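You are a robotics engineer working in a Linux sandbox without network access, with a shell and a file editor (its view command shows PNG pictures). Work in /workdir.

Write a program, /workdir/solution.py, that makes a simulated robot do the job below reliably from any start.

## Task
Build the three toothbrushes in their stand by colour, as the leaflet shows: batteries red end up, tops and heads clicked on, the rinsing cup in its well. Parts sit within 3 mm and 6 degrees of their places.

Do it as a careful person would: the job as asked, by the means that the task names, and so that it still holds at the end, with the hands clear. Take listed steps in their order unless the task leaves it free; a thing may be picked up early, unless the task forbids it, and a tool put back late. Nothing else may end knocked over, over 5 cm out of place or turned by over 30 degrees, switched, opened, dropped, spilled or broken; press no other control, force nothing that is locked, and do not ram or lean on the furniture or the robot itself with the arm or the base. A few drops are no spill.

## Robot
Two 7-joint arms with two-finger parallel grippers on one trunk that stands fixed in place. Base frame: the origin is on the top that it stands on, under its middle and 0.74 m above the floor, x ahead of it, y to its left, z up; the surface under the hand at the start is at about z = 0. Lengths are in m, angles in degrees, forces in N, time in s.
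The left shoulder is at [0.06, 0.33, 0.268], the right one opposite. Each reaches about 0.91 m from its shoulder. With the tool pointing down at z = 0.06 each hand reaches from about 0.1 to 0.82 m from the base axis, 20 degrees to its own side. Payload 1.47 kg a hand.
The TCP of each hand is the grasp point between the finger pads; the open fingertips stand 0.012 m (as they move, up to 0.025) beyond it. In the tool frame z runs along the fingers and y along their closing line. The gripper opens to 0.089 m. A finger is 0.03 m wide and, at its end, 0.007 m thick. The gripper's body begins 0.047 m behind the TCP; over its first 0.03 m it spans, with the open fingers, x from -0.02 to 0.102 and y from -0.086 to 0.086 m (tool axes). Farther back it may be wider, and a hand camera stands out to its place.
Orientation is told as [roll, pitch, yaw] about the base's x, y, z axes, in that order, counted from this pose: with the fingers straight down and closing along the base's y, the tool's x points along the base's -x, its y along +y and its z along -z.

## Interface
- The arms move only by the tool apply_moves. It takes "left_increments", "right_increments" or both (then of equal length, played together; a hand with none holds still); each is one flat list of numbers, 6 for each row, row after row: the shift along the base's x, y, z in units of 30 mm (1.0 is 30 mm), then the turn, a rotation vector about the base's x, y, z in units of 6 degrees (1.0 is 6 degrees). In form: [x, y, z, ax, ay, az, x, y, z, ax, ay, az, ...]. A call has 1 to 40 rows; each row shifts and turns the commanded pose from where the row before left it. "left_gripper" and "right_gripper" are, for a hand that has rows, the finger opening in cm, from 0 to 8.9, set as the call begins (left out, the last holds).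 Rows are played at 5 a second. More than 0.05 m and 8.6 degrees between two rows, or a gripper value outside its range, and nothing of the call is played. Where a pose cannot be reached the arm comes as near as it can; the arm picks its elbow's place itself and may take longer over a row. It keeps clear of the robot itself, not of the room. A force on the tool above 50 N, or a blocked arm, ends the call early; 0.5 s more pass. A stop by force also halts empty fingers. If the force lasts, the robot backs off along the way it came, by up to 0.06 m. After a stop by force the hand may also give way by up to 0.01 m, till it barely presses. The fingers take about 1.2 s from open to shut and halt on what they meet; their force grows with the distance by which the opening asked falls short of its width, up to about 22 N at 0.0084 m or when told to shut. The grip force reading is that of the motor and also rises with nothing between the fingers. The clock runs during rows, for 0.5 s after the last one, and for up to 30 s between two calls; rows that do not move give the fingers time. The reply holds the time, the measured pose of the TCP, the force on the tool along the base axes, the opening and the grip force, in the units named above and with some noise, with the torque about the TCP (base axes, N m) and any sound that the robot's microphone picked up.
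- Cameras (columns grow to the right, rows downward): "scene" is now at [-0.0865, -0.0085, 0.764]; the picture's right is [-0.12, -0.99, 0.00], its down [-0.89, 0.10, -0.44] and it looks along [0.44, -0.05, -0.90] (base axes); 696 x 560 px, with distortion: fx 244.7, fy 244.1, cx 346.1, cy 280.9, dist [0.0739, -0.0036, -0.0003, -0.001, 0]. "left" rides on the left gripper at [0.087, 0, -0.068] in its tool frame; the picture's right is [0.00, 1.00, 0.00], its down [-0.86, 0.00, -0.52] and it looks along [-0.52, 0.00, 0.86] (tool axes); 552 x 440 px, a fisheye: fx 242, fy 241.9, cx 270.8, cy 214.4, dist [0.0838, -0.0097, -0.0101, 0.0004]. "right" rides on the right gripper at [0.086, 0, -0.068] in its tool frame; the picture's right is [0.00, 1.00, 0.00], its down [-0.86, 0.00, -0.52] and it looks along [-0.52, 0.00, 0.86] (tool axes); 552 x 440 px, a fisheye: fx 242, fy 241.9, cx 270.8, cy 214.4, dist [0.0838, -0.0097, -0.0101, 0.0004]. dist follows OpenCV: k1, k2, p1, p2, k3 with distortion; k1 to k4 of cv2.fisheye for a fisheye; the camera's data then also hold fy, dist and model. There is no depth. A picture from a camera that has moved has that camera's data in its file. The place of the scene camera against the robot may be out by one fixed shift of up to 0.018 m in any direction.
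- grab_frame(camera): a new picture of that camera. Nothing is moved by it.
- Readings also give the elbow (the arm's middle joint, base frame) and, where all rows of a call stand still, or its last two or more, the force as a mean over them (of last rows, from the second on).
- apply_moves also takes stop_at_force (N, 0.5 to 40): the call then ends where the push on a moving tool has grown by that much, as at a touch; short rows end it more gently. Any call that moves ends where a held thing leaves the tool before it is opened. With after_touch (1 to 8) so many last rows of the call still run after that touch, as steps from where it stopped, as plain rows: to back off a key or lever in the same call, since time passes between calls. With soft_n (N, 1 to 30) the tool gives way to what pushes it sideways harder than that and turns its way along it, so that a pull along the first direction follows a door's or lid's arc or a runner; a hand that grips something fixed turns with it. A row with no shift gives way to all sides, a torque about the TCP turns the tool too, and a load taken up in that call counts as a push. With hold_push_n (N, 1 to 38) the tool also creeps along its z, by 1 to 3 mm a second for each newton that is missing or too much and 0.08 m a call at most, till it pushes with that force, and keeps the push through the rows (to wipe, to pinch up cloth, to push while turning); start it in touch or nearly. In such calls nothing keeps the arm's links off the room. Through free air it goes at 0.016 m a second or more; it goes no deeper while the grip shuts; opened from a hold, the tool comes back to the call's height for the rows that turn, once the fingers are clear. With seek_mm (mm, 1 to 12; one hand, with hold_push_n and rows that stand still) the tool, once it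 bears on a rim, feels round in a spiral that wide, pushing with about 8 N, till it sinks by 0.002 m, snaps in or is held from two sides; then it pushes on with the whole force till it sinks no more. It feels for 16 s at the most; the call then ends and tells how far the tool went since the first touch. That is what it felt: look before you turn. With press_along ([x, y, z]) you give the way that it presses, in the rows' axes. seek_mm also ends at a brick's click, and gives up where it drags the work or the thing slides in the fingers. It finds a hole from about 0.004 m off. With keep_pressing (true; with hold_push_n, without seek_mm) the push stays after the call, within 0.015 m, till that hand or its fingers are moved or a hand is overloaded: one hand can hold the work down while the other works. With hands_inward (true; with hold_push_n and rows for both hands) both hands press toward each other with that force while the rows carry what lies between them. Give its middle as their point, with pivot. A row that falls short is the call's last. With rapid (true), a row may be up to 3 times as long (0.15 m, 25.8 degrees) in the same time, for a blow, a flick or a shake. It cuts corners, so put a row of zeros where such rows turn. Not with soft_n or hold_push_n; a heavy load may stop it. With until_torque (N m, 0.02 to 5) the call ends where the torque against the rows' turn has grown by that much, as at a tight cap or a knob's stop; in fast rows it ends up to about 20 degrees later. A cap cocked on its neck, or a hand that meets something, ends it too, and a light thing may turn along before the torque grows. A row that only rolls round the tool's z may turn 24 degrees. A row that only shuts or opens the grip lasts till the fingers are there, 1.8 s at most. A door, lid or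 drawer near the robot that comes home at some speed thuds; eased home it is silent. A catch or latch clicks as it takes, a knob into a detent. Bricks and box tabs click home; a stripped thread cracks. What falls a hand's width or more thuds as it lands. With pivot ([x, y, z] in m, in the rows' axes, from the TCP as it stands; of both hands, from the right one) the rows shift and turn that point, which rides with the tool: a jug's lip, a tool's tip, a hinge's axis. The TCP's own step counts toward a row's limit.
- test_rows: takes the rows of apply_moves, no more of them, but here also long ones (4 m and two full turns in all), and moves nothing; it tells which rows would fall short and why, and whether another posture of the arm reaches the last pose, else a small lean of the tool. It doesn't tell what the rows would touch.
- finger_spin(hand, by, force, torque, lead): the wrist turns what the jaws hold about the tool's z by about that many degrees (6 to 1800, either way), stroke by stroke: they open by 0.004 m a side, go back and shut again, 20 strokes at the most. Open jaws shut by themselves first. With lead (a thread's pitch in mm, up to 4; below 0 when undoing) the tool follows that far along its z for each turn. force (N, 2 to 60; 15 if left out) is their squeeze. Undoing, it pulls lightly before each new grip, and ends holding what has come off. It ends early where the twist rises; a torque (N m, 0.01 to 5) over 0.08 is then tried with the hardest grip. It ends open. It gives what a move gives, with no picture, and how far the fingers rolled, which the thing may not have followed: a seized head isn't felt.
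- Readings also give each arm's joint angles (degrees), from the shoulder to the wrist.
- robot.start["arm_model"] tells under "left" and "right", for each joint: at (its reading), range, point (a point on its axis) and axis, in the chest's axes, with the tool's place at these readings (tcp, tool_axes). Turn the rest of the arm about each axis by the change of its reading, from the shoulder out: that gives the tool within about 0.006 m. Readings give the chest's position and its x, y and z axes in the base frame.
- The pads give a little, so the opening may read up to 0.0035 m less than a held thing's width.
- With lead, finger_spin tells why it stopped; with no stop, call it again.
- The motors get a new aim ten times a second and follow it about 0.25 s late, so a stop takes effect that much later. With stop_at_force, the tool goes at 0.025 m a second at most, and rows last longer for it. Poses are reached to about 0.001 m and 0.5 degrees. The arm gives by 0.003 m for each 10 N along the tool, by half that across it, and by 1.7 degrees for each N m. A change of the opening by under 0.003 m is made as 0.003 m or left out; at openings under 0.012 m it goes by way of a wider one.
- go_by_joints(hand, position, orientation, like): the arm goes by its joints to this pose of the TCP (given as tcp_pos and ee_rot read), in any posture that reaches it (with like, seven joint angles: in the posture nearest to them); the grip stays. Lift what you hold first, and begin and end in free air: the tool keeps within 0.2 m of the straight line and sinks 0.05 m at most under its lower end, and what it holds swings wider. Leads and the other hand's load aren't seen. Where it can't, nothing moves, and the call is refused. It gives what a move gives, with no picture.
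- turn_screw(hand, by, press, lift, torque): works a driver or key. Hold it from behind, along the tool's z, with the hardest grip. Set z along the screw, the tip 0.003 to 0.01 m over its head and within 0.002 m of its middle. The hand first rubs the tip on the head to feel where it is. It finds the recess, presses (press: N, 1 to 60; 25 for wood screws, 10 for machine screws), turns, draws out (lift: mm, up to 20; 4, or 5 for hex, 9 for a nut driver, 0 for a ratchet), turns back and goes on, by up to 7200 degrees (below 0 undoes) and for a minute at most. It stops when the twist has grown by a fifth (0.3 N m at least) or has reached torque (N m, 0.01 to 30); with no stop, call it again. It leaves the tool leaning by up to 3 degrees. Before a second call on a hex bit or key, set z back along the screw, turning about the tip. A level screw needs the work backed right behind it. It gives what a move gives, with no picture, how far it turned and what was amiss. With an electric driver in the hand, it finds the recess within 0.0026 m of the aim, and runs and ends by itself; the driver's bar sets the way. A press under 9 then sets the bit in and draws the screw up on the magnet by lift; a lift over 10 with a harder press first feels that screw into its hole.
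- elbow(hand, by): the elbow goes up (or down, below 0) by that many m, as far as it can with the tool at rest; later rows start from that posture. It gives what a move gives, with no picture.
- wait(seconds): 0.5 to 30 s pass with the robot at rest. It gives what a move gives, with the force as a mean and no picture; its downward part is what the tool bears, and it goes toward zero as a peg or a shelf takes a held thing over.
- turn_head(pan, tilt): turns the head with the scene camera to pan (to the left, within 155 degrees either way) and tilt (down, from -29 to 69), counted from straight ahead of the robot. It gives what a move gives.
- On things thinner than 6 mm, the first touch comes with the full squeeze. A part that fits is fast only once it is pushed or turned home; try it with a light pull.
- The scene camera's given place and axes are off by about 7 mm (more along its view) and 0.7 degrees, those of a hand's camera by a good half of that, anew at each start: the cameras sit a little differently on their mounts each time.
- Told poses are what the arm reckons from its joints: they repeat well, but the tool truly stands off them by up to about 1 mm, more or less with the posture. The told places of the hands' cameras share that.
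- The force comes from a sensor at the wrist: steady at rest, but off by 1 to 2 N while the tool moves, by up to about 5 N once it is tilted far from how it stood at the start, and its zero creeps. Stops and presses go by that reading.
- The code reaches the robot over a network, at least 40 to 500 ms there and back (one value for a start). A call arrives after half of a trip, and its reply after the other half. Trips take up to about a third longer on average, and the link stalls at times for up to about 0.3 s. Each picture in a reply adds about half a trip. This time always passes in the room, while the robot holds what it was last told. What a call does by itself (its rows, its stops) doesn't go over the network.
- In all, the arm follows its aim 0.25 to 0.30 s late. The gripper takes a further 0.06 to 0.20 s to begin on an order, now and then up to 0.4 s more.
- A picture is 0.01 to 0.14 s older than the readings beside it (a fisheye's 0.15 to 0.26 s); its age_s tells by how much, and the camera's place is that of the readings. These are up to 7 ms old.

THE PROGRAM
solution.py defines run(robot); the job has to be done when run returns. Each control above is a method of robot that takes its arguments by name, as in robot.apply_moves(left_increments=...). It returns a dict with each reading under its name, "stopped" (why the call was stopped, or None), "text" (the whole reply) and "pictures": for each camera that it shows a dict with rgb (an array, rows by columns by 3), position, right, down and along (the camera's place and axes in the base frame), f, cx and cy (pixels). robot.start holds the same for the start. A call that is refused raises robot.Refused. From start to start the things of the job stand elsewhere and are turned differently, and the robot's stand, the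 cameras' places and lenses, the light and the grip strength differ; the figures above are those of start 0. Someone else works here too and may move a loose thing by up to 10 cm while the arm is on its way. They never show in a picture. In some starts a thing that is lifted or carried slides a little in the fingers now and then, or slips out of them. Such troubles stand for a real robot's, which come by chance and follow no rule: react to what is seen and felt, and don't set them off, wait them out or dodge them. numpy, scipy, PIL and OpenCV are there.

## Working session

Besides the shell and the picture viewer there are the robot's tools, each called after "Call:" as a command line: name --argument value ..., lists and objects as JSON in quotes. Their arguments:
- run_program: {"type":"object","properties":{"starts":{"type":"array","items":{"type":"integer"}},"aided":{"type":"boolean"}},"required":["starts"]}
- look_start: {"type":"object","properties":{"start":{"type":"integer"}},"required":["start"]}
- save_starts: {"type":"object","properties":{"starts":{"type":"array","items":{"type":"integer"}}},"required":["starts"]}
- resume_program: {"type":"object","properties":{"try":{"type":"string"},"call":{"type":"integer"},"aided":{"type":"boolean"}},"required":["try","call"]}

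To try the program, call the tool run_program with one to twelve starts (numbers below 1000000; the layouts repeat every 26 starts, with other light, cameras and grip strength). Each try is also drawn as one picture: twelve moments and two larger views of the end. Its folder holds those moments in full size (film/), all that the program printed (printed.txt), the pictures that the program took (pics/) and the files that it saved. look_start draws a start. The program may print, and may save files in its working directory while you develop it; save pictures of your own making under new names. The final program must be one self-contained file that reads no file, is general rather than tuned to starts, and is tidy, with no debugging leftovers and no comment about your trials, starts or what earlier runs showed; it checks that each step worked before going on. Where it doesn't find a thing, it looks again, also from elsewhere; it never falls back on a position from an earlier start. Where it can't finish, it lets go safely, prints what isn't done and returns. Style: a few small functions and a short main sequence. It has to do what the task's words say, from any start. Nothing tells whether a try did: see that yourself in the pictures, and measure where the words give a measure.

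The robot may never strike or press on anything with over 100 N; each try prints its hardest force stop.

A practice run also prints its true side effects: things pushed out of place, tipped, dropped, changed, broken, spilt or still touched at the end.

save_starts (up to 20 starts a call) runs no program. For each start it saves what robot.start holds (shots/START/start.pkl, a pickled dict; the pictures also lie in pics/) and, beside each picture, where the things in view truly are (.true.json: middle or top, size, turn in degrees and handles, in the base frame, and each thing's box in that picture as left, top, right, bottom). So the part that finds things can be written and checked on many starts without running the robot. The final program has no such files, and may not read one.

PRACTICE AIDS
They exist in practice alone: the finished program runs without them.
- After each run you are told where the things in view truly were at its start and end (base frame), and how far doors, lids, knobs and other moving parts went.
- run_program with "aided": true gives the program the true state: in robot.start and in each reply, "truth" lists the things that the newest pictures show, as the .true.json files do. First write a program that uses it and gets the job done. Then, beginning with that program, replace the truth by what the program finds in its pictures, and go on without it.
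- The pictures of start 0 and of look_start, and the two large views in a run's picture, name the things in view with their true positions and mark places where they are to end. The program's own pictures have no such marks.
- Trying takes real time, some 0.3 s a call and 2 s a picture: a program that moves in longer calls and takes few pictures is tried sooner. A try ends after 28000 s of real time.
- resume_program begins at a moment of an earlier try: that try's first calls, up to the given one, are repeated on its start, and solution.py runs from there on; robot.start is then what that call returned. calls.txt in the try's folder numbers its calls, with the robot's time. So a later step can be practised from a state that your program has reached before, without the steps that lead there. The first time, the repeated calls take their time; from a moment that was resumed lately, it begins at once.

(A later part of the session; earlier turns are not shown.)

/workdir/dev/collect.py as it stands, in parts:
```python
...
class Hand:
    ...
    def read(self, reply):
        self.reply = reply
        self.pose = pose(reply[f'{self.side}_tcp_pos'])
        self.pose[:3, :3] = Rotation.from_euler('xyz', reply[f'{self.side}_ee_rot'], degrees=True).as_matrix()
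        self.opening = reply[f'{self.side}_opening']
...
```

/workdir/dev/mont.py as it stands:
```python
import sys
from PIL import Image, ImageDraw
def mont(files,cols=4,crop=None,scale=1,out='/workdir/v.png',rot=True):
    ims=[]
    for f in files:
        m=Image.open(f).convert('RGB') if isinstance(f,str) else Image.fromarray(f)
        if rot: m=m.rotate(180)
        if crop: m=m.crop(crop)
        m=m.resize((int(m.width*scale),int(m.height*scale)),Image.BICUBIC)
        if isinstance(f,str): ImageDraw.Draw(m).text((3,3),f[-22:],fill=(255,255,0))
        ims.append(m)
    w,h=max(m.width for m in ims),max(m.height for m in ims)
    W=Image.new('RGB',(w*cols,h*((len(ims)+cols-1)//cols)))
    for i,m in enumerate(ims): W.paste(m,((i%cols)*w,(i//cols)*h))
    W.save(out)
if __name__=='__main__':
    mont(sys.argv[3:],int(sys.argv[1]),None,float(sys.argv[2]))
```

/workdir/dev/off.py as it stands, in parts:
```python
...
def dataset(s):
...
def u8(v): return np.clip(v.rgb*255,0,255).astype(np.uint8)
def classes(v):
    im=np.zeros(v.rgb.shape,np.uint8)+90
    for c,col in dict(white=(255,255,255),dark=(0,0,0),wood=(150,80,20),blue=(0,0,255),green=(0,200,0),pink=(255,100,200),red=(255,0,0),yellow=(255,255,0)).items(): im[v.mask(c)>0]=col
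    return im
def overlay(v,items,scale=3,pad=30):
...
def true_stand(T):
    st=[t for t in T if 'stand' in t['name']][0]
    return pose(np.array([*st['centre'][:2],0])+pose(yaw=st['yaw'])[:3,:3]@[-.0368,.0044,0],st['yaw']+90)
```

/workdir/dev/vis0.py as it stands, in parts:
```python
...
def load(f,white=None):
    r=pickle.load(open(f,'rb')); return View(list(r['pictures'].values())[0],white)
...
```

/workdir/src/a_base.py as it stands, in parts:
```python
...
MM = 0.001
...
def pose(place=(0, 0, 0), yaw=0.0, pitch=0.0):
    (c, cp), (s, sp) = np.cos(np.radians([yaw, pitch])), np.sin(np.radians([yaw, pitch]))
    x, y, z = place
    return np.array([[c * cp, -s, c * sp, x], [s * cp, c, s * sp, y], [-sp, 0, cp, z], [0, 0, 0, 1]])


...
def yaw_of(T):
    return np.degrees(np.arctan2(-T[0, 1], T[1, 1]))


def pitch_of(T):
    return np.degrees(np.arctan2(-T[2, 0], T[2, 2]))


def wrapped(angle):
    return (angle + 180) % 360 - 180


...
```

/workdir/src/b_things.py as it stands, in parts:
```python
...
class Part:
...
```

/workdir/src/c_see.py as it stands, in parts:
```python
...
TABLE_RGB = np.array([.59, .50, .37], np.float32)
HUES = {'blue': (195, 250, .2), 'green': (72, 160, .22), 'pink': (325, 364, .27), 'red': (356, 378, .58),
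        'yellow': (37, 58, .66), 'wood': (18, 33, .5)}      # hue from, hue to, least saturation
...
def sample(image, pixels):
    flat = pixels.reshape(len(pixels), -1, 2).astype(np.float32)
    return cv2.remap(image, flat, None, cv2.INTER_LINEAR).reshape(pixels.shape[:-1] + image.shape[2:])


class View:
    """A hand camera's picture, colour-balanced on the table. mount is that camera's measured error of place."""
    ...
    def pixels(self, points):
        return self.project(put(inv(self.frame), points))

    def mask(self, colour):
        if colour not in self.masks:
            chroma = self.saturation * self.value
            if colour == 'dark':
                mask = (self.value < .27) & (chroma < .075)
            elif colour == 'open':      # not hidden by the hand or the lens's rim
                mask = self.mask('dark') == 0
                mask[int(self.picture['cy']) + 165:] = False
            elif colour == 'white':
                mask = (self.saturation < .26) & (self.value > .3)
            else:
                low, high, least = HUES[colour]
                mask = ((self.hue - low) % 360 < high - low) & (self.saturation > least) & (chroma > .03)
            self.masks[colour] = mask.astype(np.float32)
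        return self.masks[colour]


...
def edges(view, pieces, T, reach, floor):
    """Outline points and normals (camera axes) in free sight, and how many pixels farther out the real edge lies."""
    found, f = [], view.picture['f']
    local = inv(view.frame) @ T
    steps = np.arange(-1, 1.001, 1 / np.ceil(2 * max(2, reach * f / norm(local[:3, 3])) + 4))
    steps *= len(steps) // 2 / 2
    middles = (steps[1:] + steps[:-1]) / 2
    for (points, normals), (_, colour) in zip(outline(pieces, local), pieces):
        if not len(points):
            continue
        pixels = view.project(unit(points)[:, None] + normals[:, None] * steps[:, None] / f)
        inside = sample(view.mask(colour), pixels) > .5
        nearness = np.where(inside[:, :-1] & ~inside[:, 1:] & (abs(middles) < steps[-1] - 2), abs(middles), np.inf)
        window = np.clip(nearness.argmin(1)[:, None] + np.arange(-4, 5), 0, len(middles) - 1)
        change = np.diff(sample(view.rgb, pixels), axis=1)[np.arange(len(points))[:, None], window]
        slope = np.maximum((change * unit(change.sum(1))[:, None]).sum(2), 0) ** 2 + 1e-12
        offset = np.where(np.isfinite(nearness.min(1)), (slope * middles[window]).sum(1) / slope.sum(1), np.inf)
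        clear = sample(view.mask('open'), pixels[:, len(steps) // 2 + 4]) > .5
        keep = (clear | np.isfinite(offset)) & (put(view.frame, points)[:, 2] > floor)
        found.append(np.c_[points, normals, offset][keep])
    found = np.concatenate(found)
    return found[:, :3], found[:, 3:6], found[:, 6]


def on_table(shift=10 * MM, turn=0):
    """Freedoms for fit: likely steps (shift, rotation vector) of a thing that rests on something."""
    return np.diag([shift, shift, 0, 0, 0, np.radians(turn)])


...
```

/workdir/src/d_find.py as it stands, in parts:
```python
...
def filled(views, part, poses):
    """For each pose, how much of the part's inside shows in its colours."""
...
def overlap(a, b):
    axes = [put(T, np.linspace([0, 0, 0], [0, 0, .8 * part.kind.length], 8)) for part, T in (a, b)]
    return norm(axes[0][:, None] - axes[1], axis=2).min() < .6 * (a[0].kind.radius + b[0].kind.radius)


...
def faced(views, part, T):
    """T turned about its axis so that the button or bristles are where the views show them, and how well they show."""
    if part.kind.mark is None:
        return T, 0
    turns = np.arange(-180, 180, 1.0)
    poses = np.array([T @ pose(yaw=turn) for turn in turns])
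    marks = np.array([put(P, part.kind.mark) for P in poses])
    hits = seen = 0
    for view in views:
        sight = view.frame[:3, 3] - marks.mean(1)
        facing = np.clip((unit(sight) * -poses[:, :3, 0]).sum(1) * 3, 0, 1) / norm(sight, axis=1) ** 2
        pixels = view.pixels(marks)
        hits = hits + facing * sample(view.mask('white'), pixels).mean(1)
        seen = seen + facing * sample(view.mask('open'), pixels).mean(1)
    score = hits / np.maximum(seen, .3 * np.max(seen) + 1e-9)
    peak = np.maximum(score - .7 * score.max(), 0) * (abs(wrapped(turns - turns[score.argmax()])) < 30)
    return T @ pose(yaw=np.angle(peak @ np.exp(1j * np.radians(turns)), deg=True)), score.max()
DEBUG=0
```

```bash
cd /workdir/dev && python3 t3.py 2 4 | grep -E "pink (grip|top|head)" | awk '$3>0.28' ; cat > t4.py <<'E'
from off import *
ims=[]
def crops(s,name,r=28,n=6):
    V,T=dataset(s); t=[t for t in T if name in t['name']][0]; out=[]
    for v in V:
        if v.tag!='survey': continue
        u=v.pixels(np.array([t['centre']]))[0].round().astype(int)
        if r<u[0]<552-r and r<u[1]<380 and np.hypot(u[0]-270,u[1]-214)<265:
            sl=np.s_[u[1]-r:u[1]+r,u[0]-r:u[0]+r]; out.append(np.vstack([u8(v)[sl],classes(v)[sl]]))
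    out=out[:n]; return out+[out[0]*0]*(n-len(out))
ims=crops(2,'pink brush grip')+crops(2,'pink brush head')+crops(4,'pink motor top')+crops(9,'blue brush head')
mont(ims,12,scale=2.8,rot=False)
E
python3 t4.py
```

```text
       pink top 0.79 [493.36 -10.1   16.  ] -0.1 True
       pink top 0.47 [459.74 -49.96  16.  ] -0.1 False
       pink grip 0.39 [462.59 -51.97  14.8 ] 0.0 False
       pink grip 0.38 [140.67 178.03   0.  ] 1.0 True
       pink grip 0.36 [492.24  -9.2   14.8 ] 0.0 False
2 5.1 bgri -0.6,1.1 | MISSING pink grip | ggri -0.8,1.5 | bbat -0.1,0.6 | pbat -0.9,1.8 | gbat -0.5,1.7 | btop -0.1,1.9 y-0 | ptop -0.8,1.4 y0 | gtop -0.1,1.8 y1 | bhea 0.6,1.8 y4 | MISSING pink head | ghea 0.5,1.7 y-3 | ycup 0.6,2.1
       pink top 0.81 [334.75 111.2   16.  ] -0.1 False
       pink grip 0.58 [384.44   2.1    0.  ] 1.0 True
       pink head 0.49 [ 525.52 -330.99   18.  ] 1.0 True
       pink grip 0.38 [333.08 110.26  14.8 ] 0.0 False
       pink top 0.36 [353.65  59.01  16.  ] -0.1 False
       pink grip 0.36 [357.71  65.7   14.8 ] 0.0 False
       pink head 0.36 [ 524.96 -330.73    0.  ] 1.0 False
       pink top 0.32 [384.8    1.21   0.  ] 1.0 False
4 6.3 bgri 1.0,-1.5 | pgri 0.4,-1.9 | ggri -0.2,-2.2 | bbat -0.1,-1.3 | pbat 0.3,-2.1 | gbat 0.8,-1.9 | btop -0.1,-1.7 y0 | MISSING pink top | gtop 0.0,-1.9 y65 | bhea 1.1,-0.9 y-11 | phea 0.5,0.0 y8 | ghea 1.4,-2.2 y-5 | ycup 1.6,-0.5
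```

View /workdir/v.png

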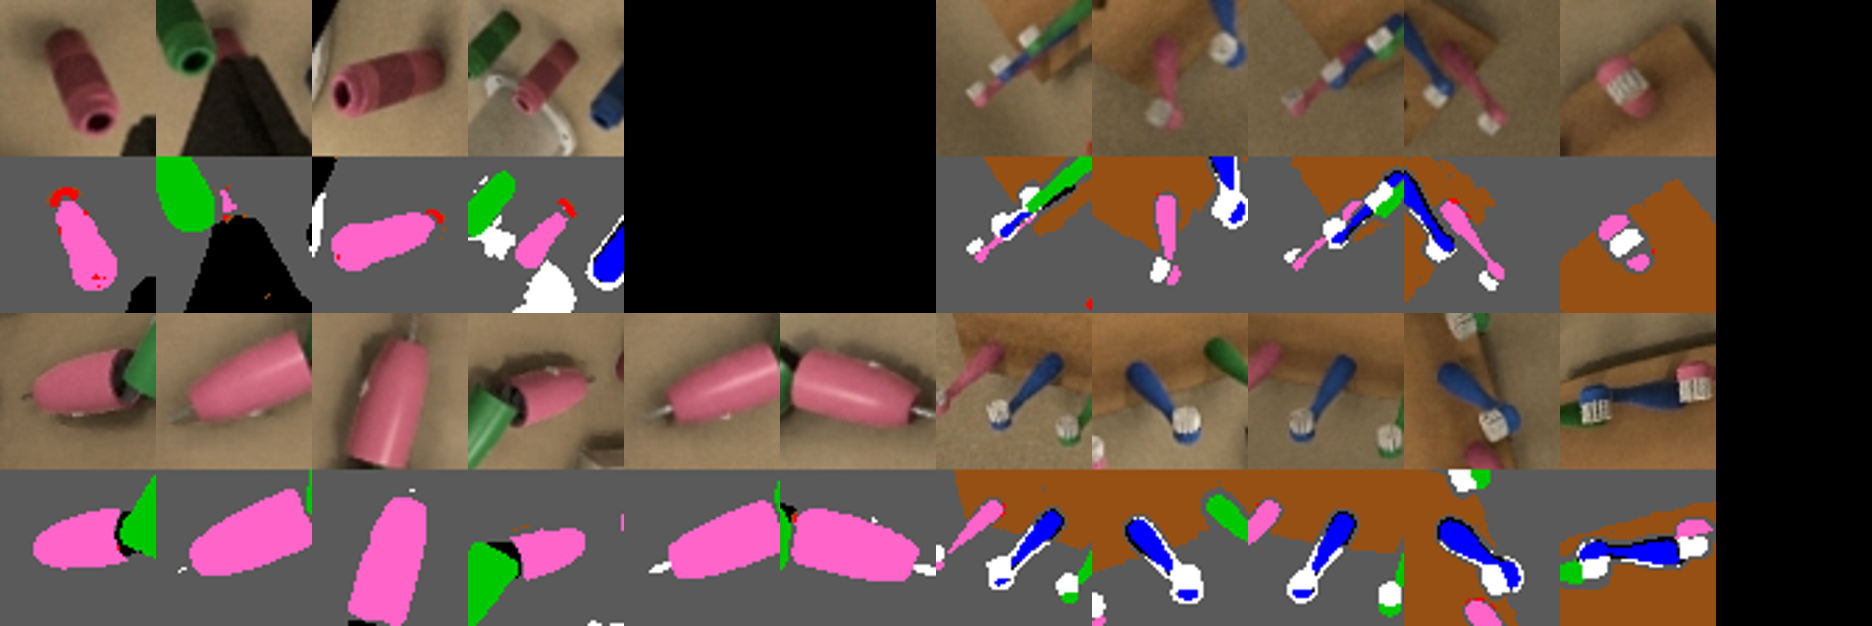

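```bash
cd /workdir && python3 - <<'E'
s=open('src/c_see.py').read()
s=s.replace("'pink': (325, 364, .27)","'pink': (325, 374, .27)")
s=s.replace("""            elif colour == 'open':      # not hidden by the hand or the lens's rim
                mask = self.mask('dark') == 0
""","""            elif colour == 'open':      # not hidden by the hand, the lens's rim or a part
                mask = sum(self.mask(other) for other in ('dark', *WELLS)) == 0
""")
s=s.replace("""        clear = sample(view.mask('open'), pixels[:, len(steps) // 2 + 4]) > .5
""","""        outside = len(steps) // 2 + 5
        clear = (sample(view.mask('open'), pixels[:, outside]) > .5) | inside[:, outside]
""")
open('src/c_see.py','w').write(s)
s=open('src/d_find.py').read()
s=s.replace("np.linspace([0, 0, 0], [0, 0, .8 * part.kind.length], 8)","np.outer(np.linspace(.15, .65, 6), [0, 0, part.kind.length])")
old=s[s.index("        pixels = view.pixels(marks)"):s.index("    return T @ pose(yaw=np.angle")]
new="""        pixels = view.pixels(marks)
        weight = facing * (sample(view.value, pixels) > .05).mean(1)
        hits, seen = hits + weight * sample(view.rgb.min(2) * (view.saturation < .36), pixels).mean(1), seen + weight
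    score = hits / np.maximum(seen, .3 * np.max(seen) + 1e-9)
    peak = np.maximum(score - .75 * score.max(), 0) * (abs(wrapped(turns - turns[score.argmax()])) < 40)
"""
s=s.replace(old,new)
open('src/d_find.py','w').write(s)
E
cd dev && python3 t3.py | sed 's/ -\?[0-9.]*,-\?[0-9.]*//g'; python3 t3.py 2 4 6 13 | grep -E "True|False" | awk '{for(i=1;i<=NF;i++) if($i ~ /^0\.[0-9]+$/){sc=$i;break}; if(sc>0.45|| ($NF=="True" && sc>.25)) print}' | sed 's/\[.*\]//; s/  */ /g; s/of the green brush//' | tr '\n' ';'
```

```text
1 4.6 bgri | pgri | ggri | bbat | pbat | gbat | btop y-0 | ptop y0 | gtop y-0 | bhea y-4 | phea y-1 | ghea y-7 | ycup
2 4.6 bgri | pgri | ggri | bbat | pbat | gbat | btop y-0 | ptop y0 | gtop y1 | bhea y-10 | phea y-3 | ghea y-10 | ycup
4 4.6 bgri | pgri | ggri | bbat | pbat | gbat | btop y0 | ptop y-13 | gtop y65 | bhea y-1 | phea y2 | ghea y3 | ycup
6 4.0 bgri | pgri | ggri | bbat | pbat | gbat | btop y-0 | ptop y-0 | gtop y-1 | bhea y-8 | phea y-6 | ghea y-5 | ycup
7 5.2 bgri | pgri | ggri | bbat | pbat | gbat | btop y-0 | ptop y4 | gtop y-5 | bhea y4 | phea y9 | ghea y6 | ycup
9 4.3 bgri | pgri | ggri | bbat | pbat | gbat | btop y0 | ptop y1 | gtop y-1 | bhea y-7 | phea y-5 | ghea y-3 | ycup
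13 4.7 bgri | pgri | ggri | bbat | pbat | gbat | btop y-0 | ptop y0 | gtop y-0 | bhea y-13 | phea y-4 | ghea y-4 | ycup
21 7.8 bgri | pgri | ggri | bbat | pbat | gbat | btop y-2 | ptop y1 | gtop y-0 | bhea y-13 | phea y-2 | ghea y-6 | ycup
 blue top 0.91 -0.1 True; pink top 0.88 -0.1 True; blue grip 0.85 1.0 True; green grip 0.82 1.0 True; yellow cup 0.82 1.0 True; pink grip 0.79 1.0 True; green top 0.75 -0.1 True; battery  0.65 1.0 True; green head 0.62 1.0 True; pink top 0.61 1.0 False; green top 0.6 1.0 False; battery  0.6 1.0 True; pink head 0.58 1.0 True; blue head 0.5 1.0 True; battery  0.49 1.0 True; pink top 0.49 -0.1 False; pink grip 0.48 0.0 False; blue top 0.48 1.0 False; green grip 0.9 1.0 True; pink top 0.89 -0.1 True; yellow cup 0.85 1.0 True; pink grip 0.78 1.0 True; blue top 0.75 -0.1 True; blue grip 0.7 1.0 True; pink head 0.67 1.0 True; battery  0.67 1.0 True; green top 0.64 -0.1 True; battery  0.6 1.0 True; green head 0.6 1.0 True; pink grip 0.59 0.0 False; blue head 0.56 1.0 True; battery  0.54 1.0 True; green top 0.52 1.0 False; pink top 0.51 1.0 False; blue top 0.46 -0.1 False; green grip 0.9 1.0 True; green top 0.87 -0.1 True; pink top 0.87 -0.1 True; pink grip 0.84 1.0 True; blue grip 0.78 1.0 True; yellow cup 0.77 1.0 True; blue top 0.74 -0.1 True; pink head 0.65 1.0 True; green head 0.63 1.0 True; battery  0.62 1.0 True; blue head 0.58 1.0 True; battery  0.53 1.0 True; green top 0.51 1.0 False; green top 0.51 -0.1 False; blue top 0.5 1.0 False; battery  0.5 1.0 True; pink top 0.5 -0.1 False; pink top 0.49 1.0 False; blue top 0.48 -0.1 False; green grip 0.91 1.0 True; blue grip 0.85 1.0 True; green top 0.83 -0.1 True; yellow cup 0.81 1.0 True; pink grip 0.8 1.0 True; pink top 0.77 -0.1 True; blue top 0.74 -0.1 True; pink head 0.67 1.0 True; green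 head 0.62 1.0 True; battery  0.6 1.0 True; blue head 0.57 1.0 True; battery  0.57 1.0 True; battery  0.56 1.0 True; pink top 0.55 1.0 False; green top 0.55 1.0 False;
```

```bash
cd /workdir/dev && cat > t5.py <<'E'
from off import *
def ld(f,M):
    r=pickle.load(open(f,'rb')); h=list(r['pictures'])[0]; v=View(r['pictures'][h],M[h]); v.side=h; st=r.get('state')
    if st:
        v.hand=pose(st[h+'_tcp_pos']); v.hand[:3,:3]=Rotation.from_euler('xyz',st[h+'_ee_rot'],degrees=True).as_matrix()
    v.truth=r.get('truth'); return v
M={'left':np.eye(4),'right':np.eye(4)}
C=[ld(f,M) for f in sorted(glob.glob('/workdir/runs/005_start0/cal*.pkl'))]
st=true_stand(C[0].truth)
for h in M:
    T2,m=fit([v for v in C if v.side==h],RINGS,st,on_table(turn=5),reaches=(12,9,6,3,2,2),calibrate=True); print(h,m,M[h][:3,3]*1e3,(T2-st)[:2,3]*1e3)
def in_hand(H):
    x,y,z=H[:3,:3].T; o=np.zeros(3)
    return np.array([np.r_[x*5*MM,o],np.r_[y*.5*MM,o],np.r_[z*5*MM,o],np.r_[o,y*.15],np.r_[o,x*.01]])
if __name__=='__main__':
  ims=[]
  for f,k,c,d in [('006_start0/held_blue',GRIP,'blue',65),('006_start0/over_blue',GRIP,'blue',65),('006_start0/held_pink',GRIP,'pink',65),('006_start0/over_pink',GRIP,'pink',65),('006_start0/held_green',GRIP,'green',65),
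    ('006_start0/held_b0',BATTERY,'blue',60),('006_start0/over_b1',BATTERY,'blue',60),('008_start0/held_top',TOP,'blue',45),('008_start0/over_top',TOP,'blue',45),('008_start0/held_head',HEAD,'blue',44),('008_start0/over_head',HEAD,'blue',44),('008_start0/held_cup',CUP,'yellow',75)]:
    v=ld(f'/workdir/runs/{f}.pkl',M); p=Part(k,c); T0=v.hand@pose((0,0,-d*MM))
    T,m=fit([v],p.pieces,T0,in_hand(v.hand),reaches=(6,4,2,1.5,1.5)); L=inv(v.hand)@T
    print(f,round(m,2),(L[:3,3]+[0,0,d*MM])*1e3,'pitch',round(pitch_of(L),1),'fill',filled([v],p,[T]),'front',round(yaw_of(inv(v.hand)@faced([v],p,T)[0]),1),faced([v],p,T)[1])
    ims.append(overlay(v,[(p.pieces,T0)],3))
  mont(ims,6,scale=1)
E
python3 t5.py
```

```text
left 0.9464980544747081 [ 2.36 -2.47  0.53] [-0.09 -0.21]
right 0.8876975169300225 [-0.14  0.1   0.08] [-0.28  0.24]
006_start0/held_blue 0.78 [ 4.88 -1.2  -1.57] pitch -1.8 fill [0.92] front 0.1 0
006_start0/over_blue 0.78 [-0.95 -1.24 -2.51] pitch 5.9 fill [0.9] front -0.0 0
006_start0/held_pink 0.81 [-1.83 -0.84 -0.04] pitch 1.9 fill [1.] front -0.0 0
006_start0/over_pink 0.69 [-2.39 -0.76  0.24] pitch 2.1 fill [1.] front -0.0 0
006_start0/held_green 0.79 [-1.2  -1.32  0.22] pitch 2.9 fill [0.82] front 0.0 0
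006_start0/held_b0 0.61 [ 2.91  0.8  -3.35] pitch 0.5 fill [0.86] front 0.0 0
006_start0/over_b1 0.76 [ 2.5   0.21 -3.77] pitch 0.6 fill [0.91] front 0.0 0
008_start0/held_top 0.79 [-0.1  0.4 -3.1] pitch 2.9 fill [0.94] front -0.3 0.2731352746486664
008_start0/over_top 0.88 [-0.02 -1.12 -0.5 ] pitch -0.9 fill [0.96] front -0.3 0.4279362857341766
008_start0/held_head 0.53 [-1.25 -0.17 -1.95] pitch 11.8 fill [0.56] front 26.3 0.21557487547397614
008_start0/over_head 0.62 [ 3.56 -0.66 -8.25] pitch 4.6 fill [0.64] front -0.4 0.3100438117980957
008_start0/held_cup 0.06 [-2.65  0.04 -0.64] pitch 0.6 fill [0.04] front -0.0 0
```

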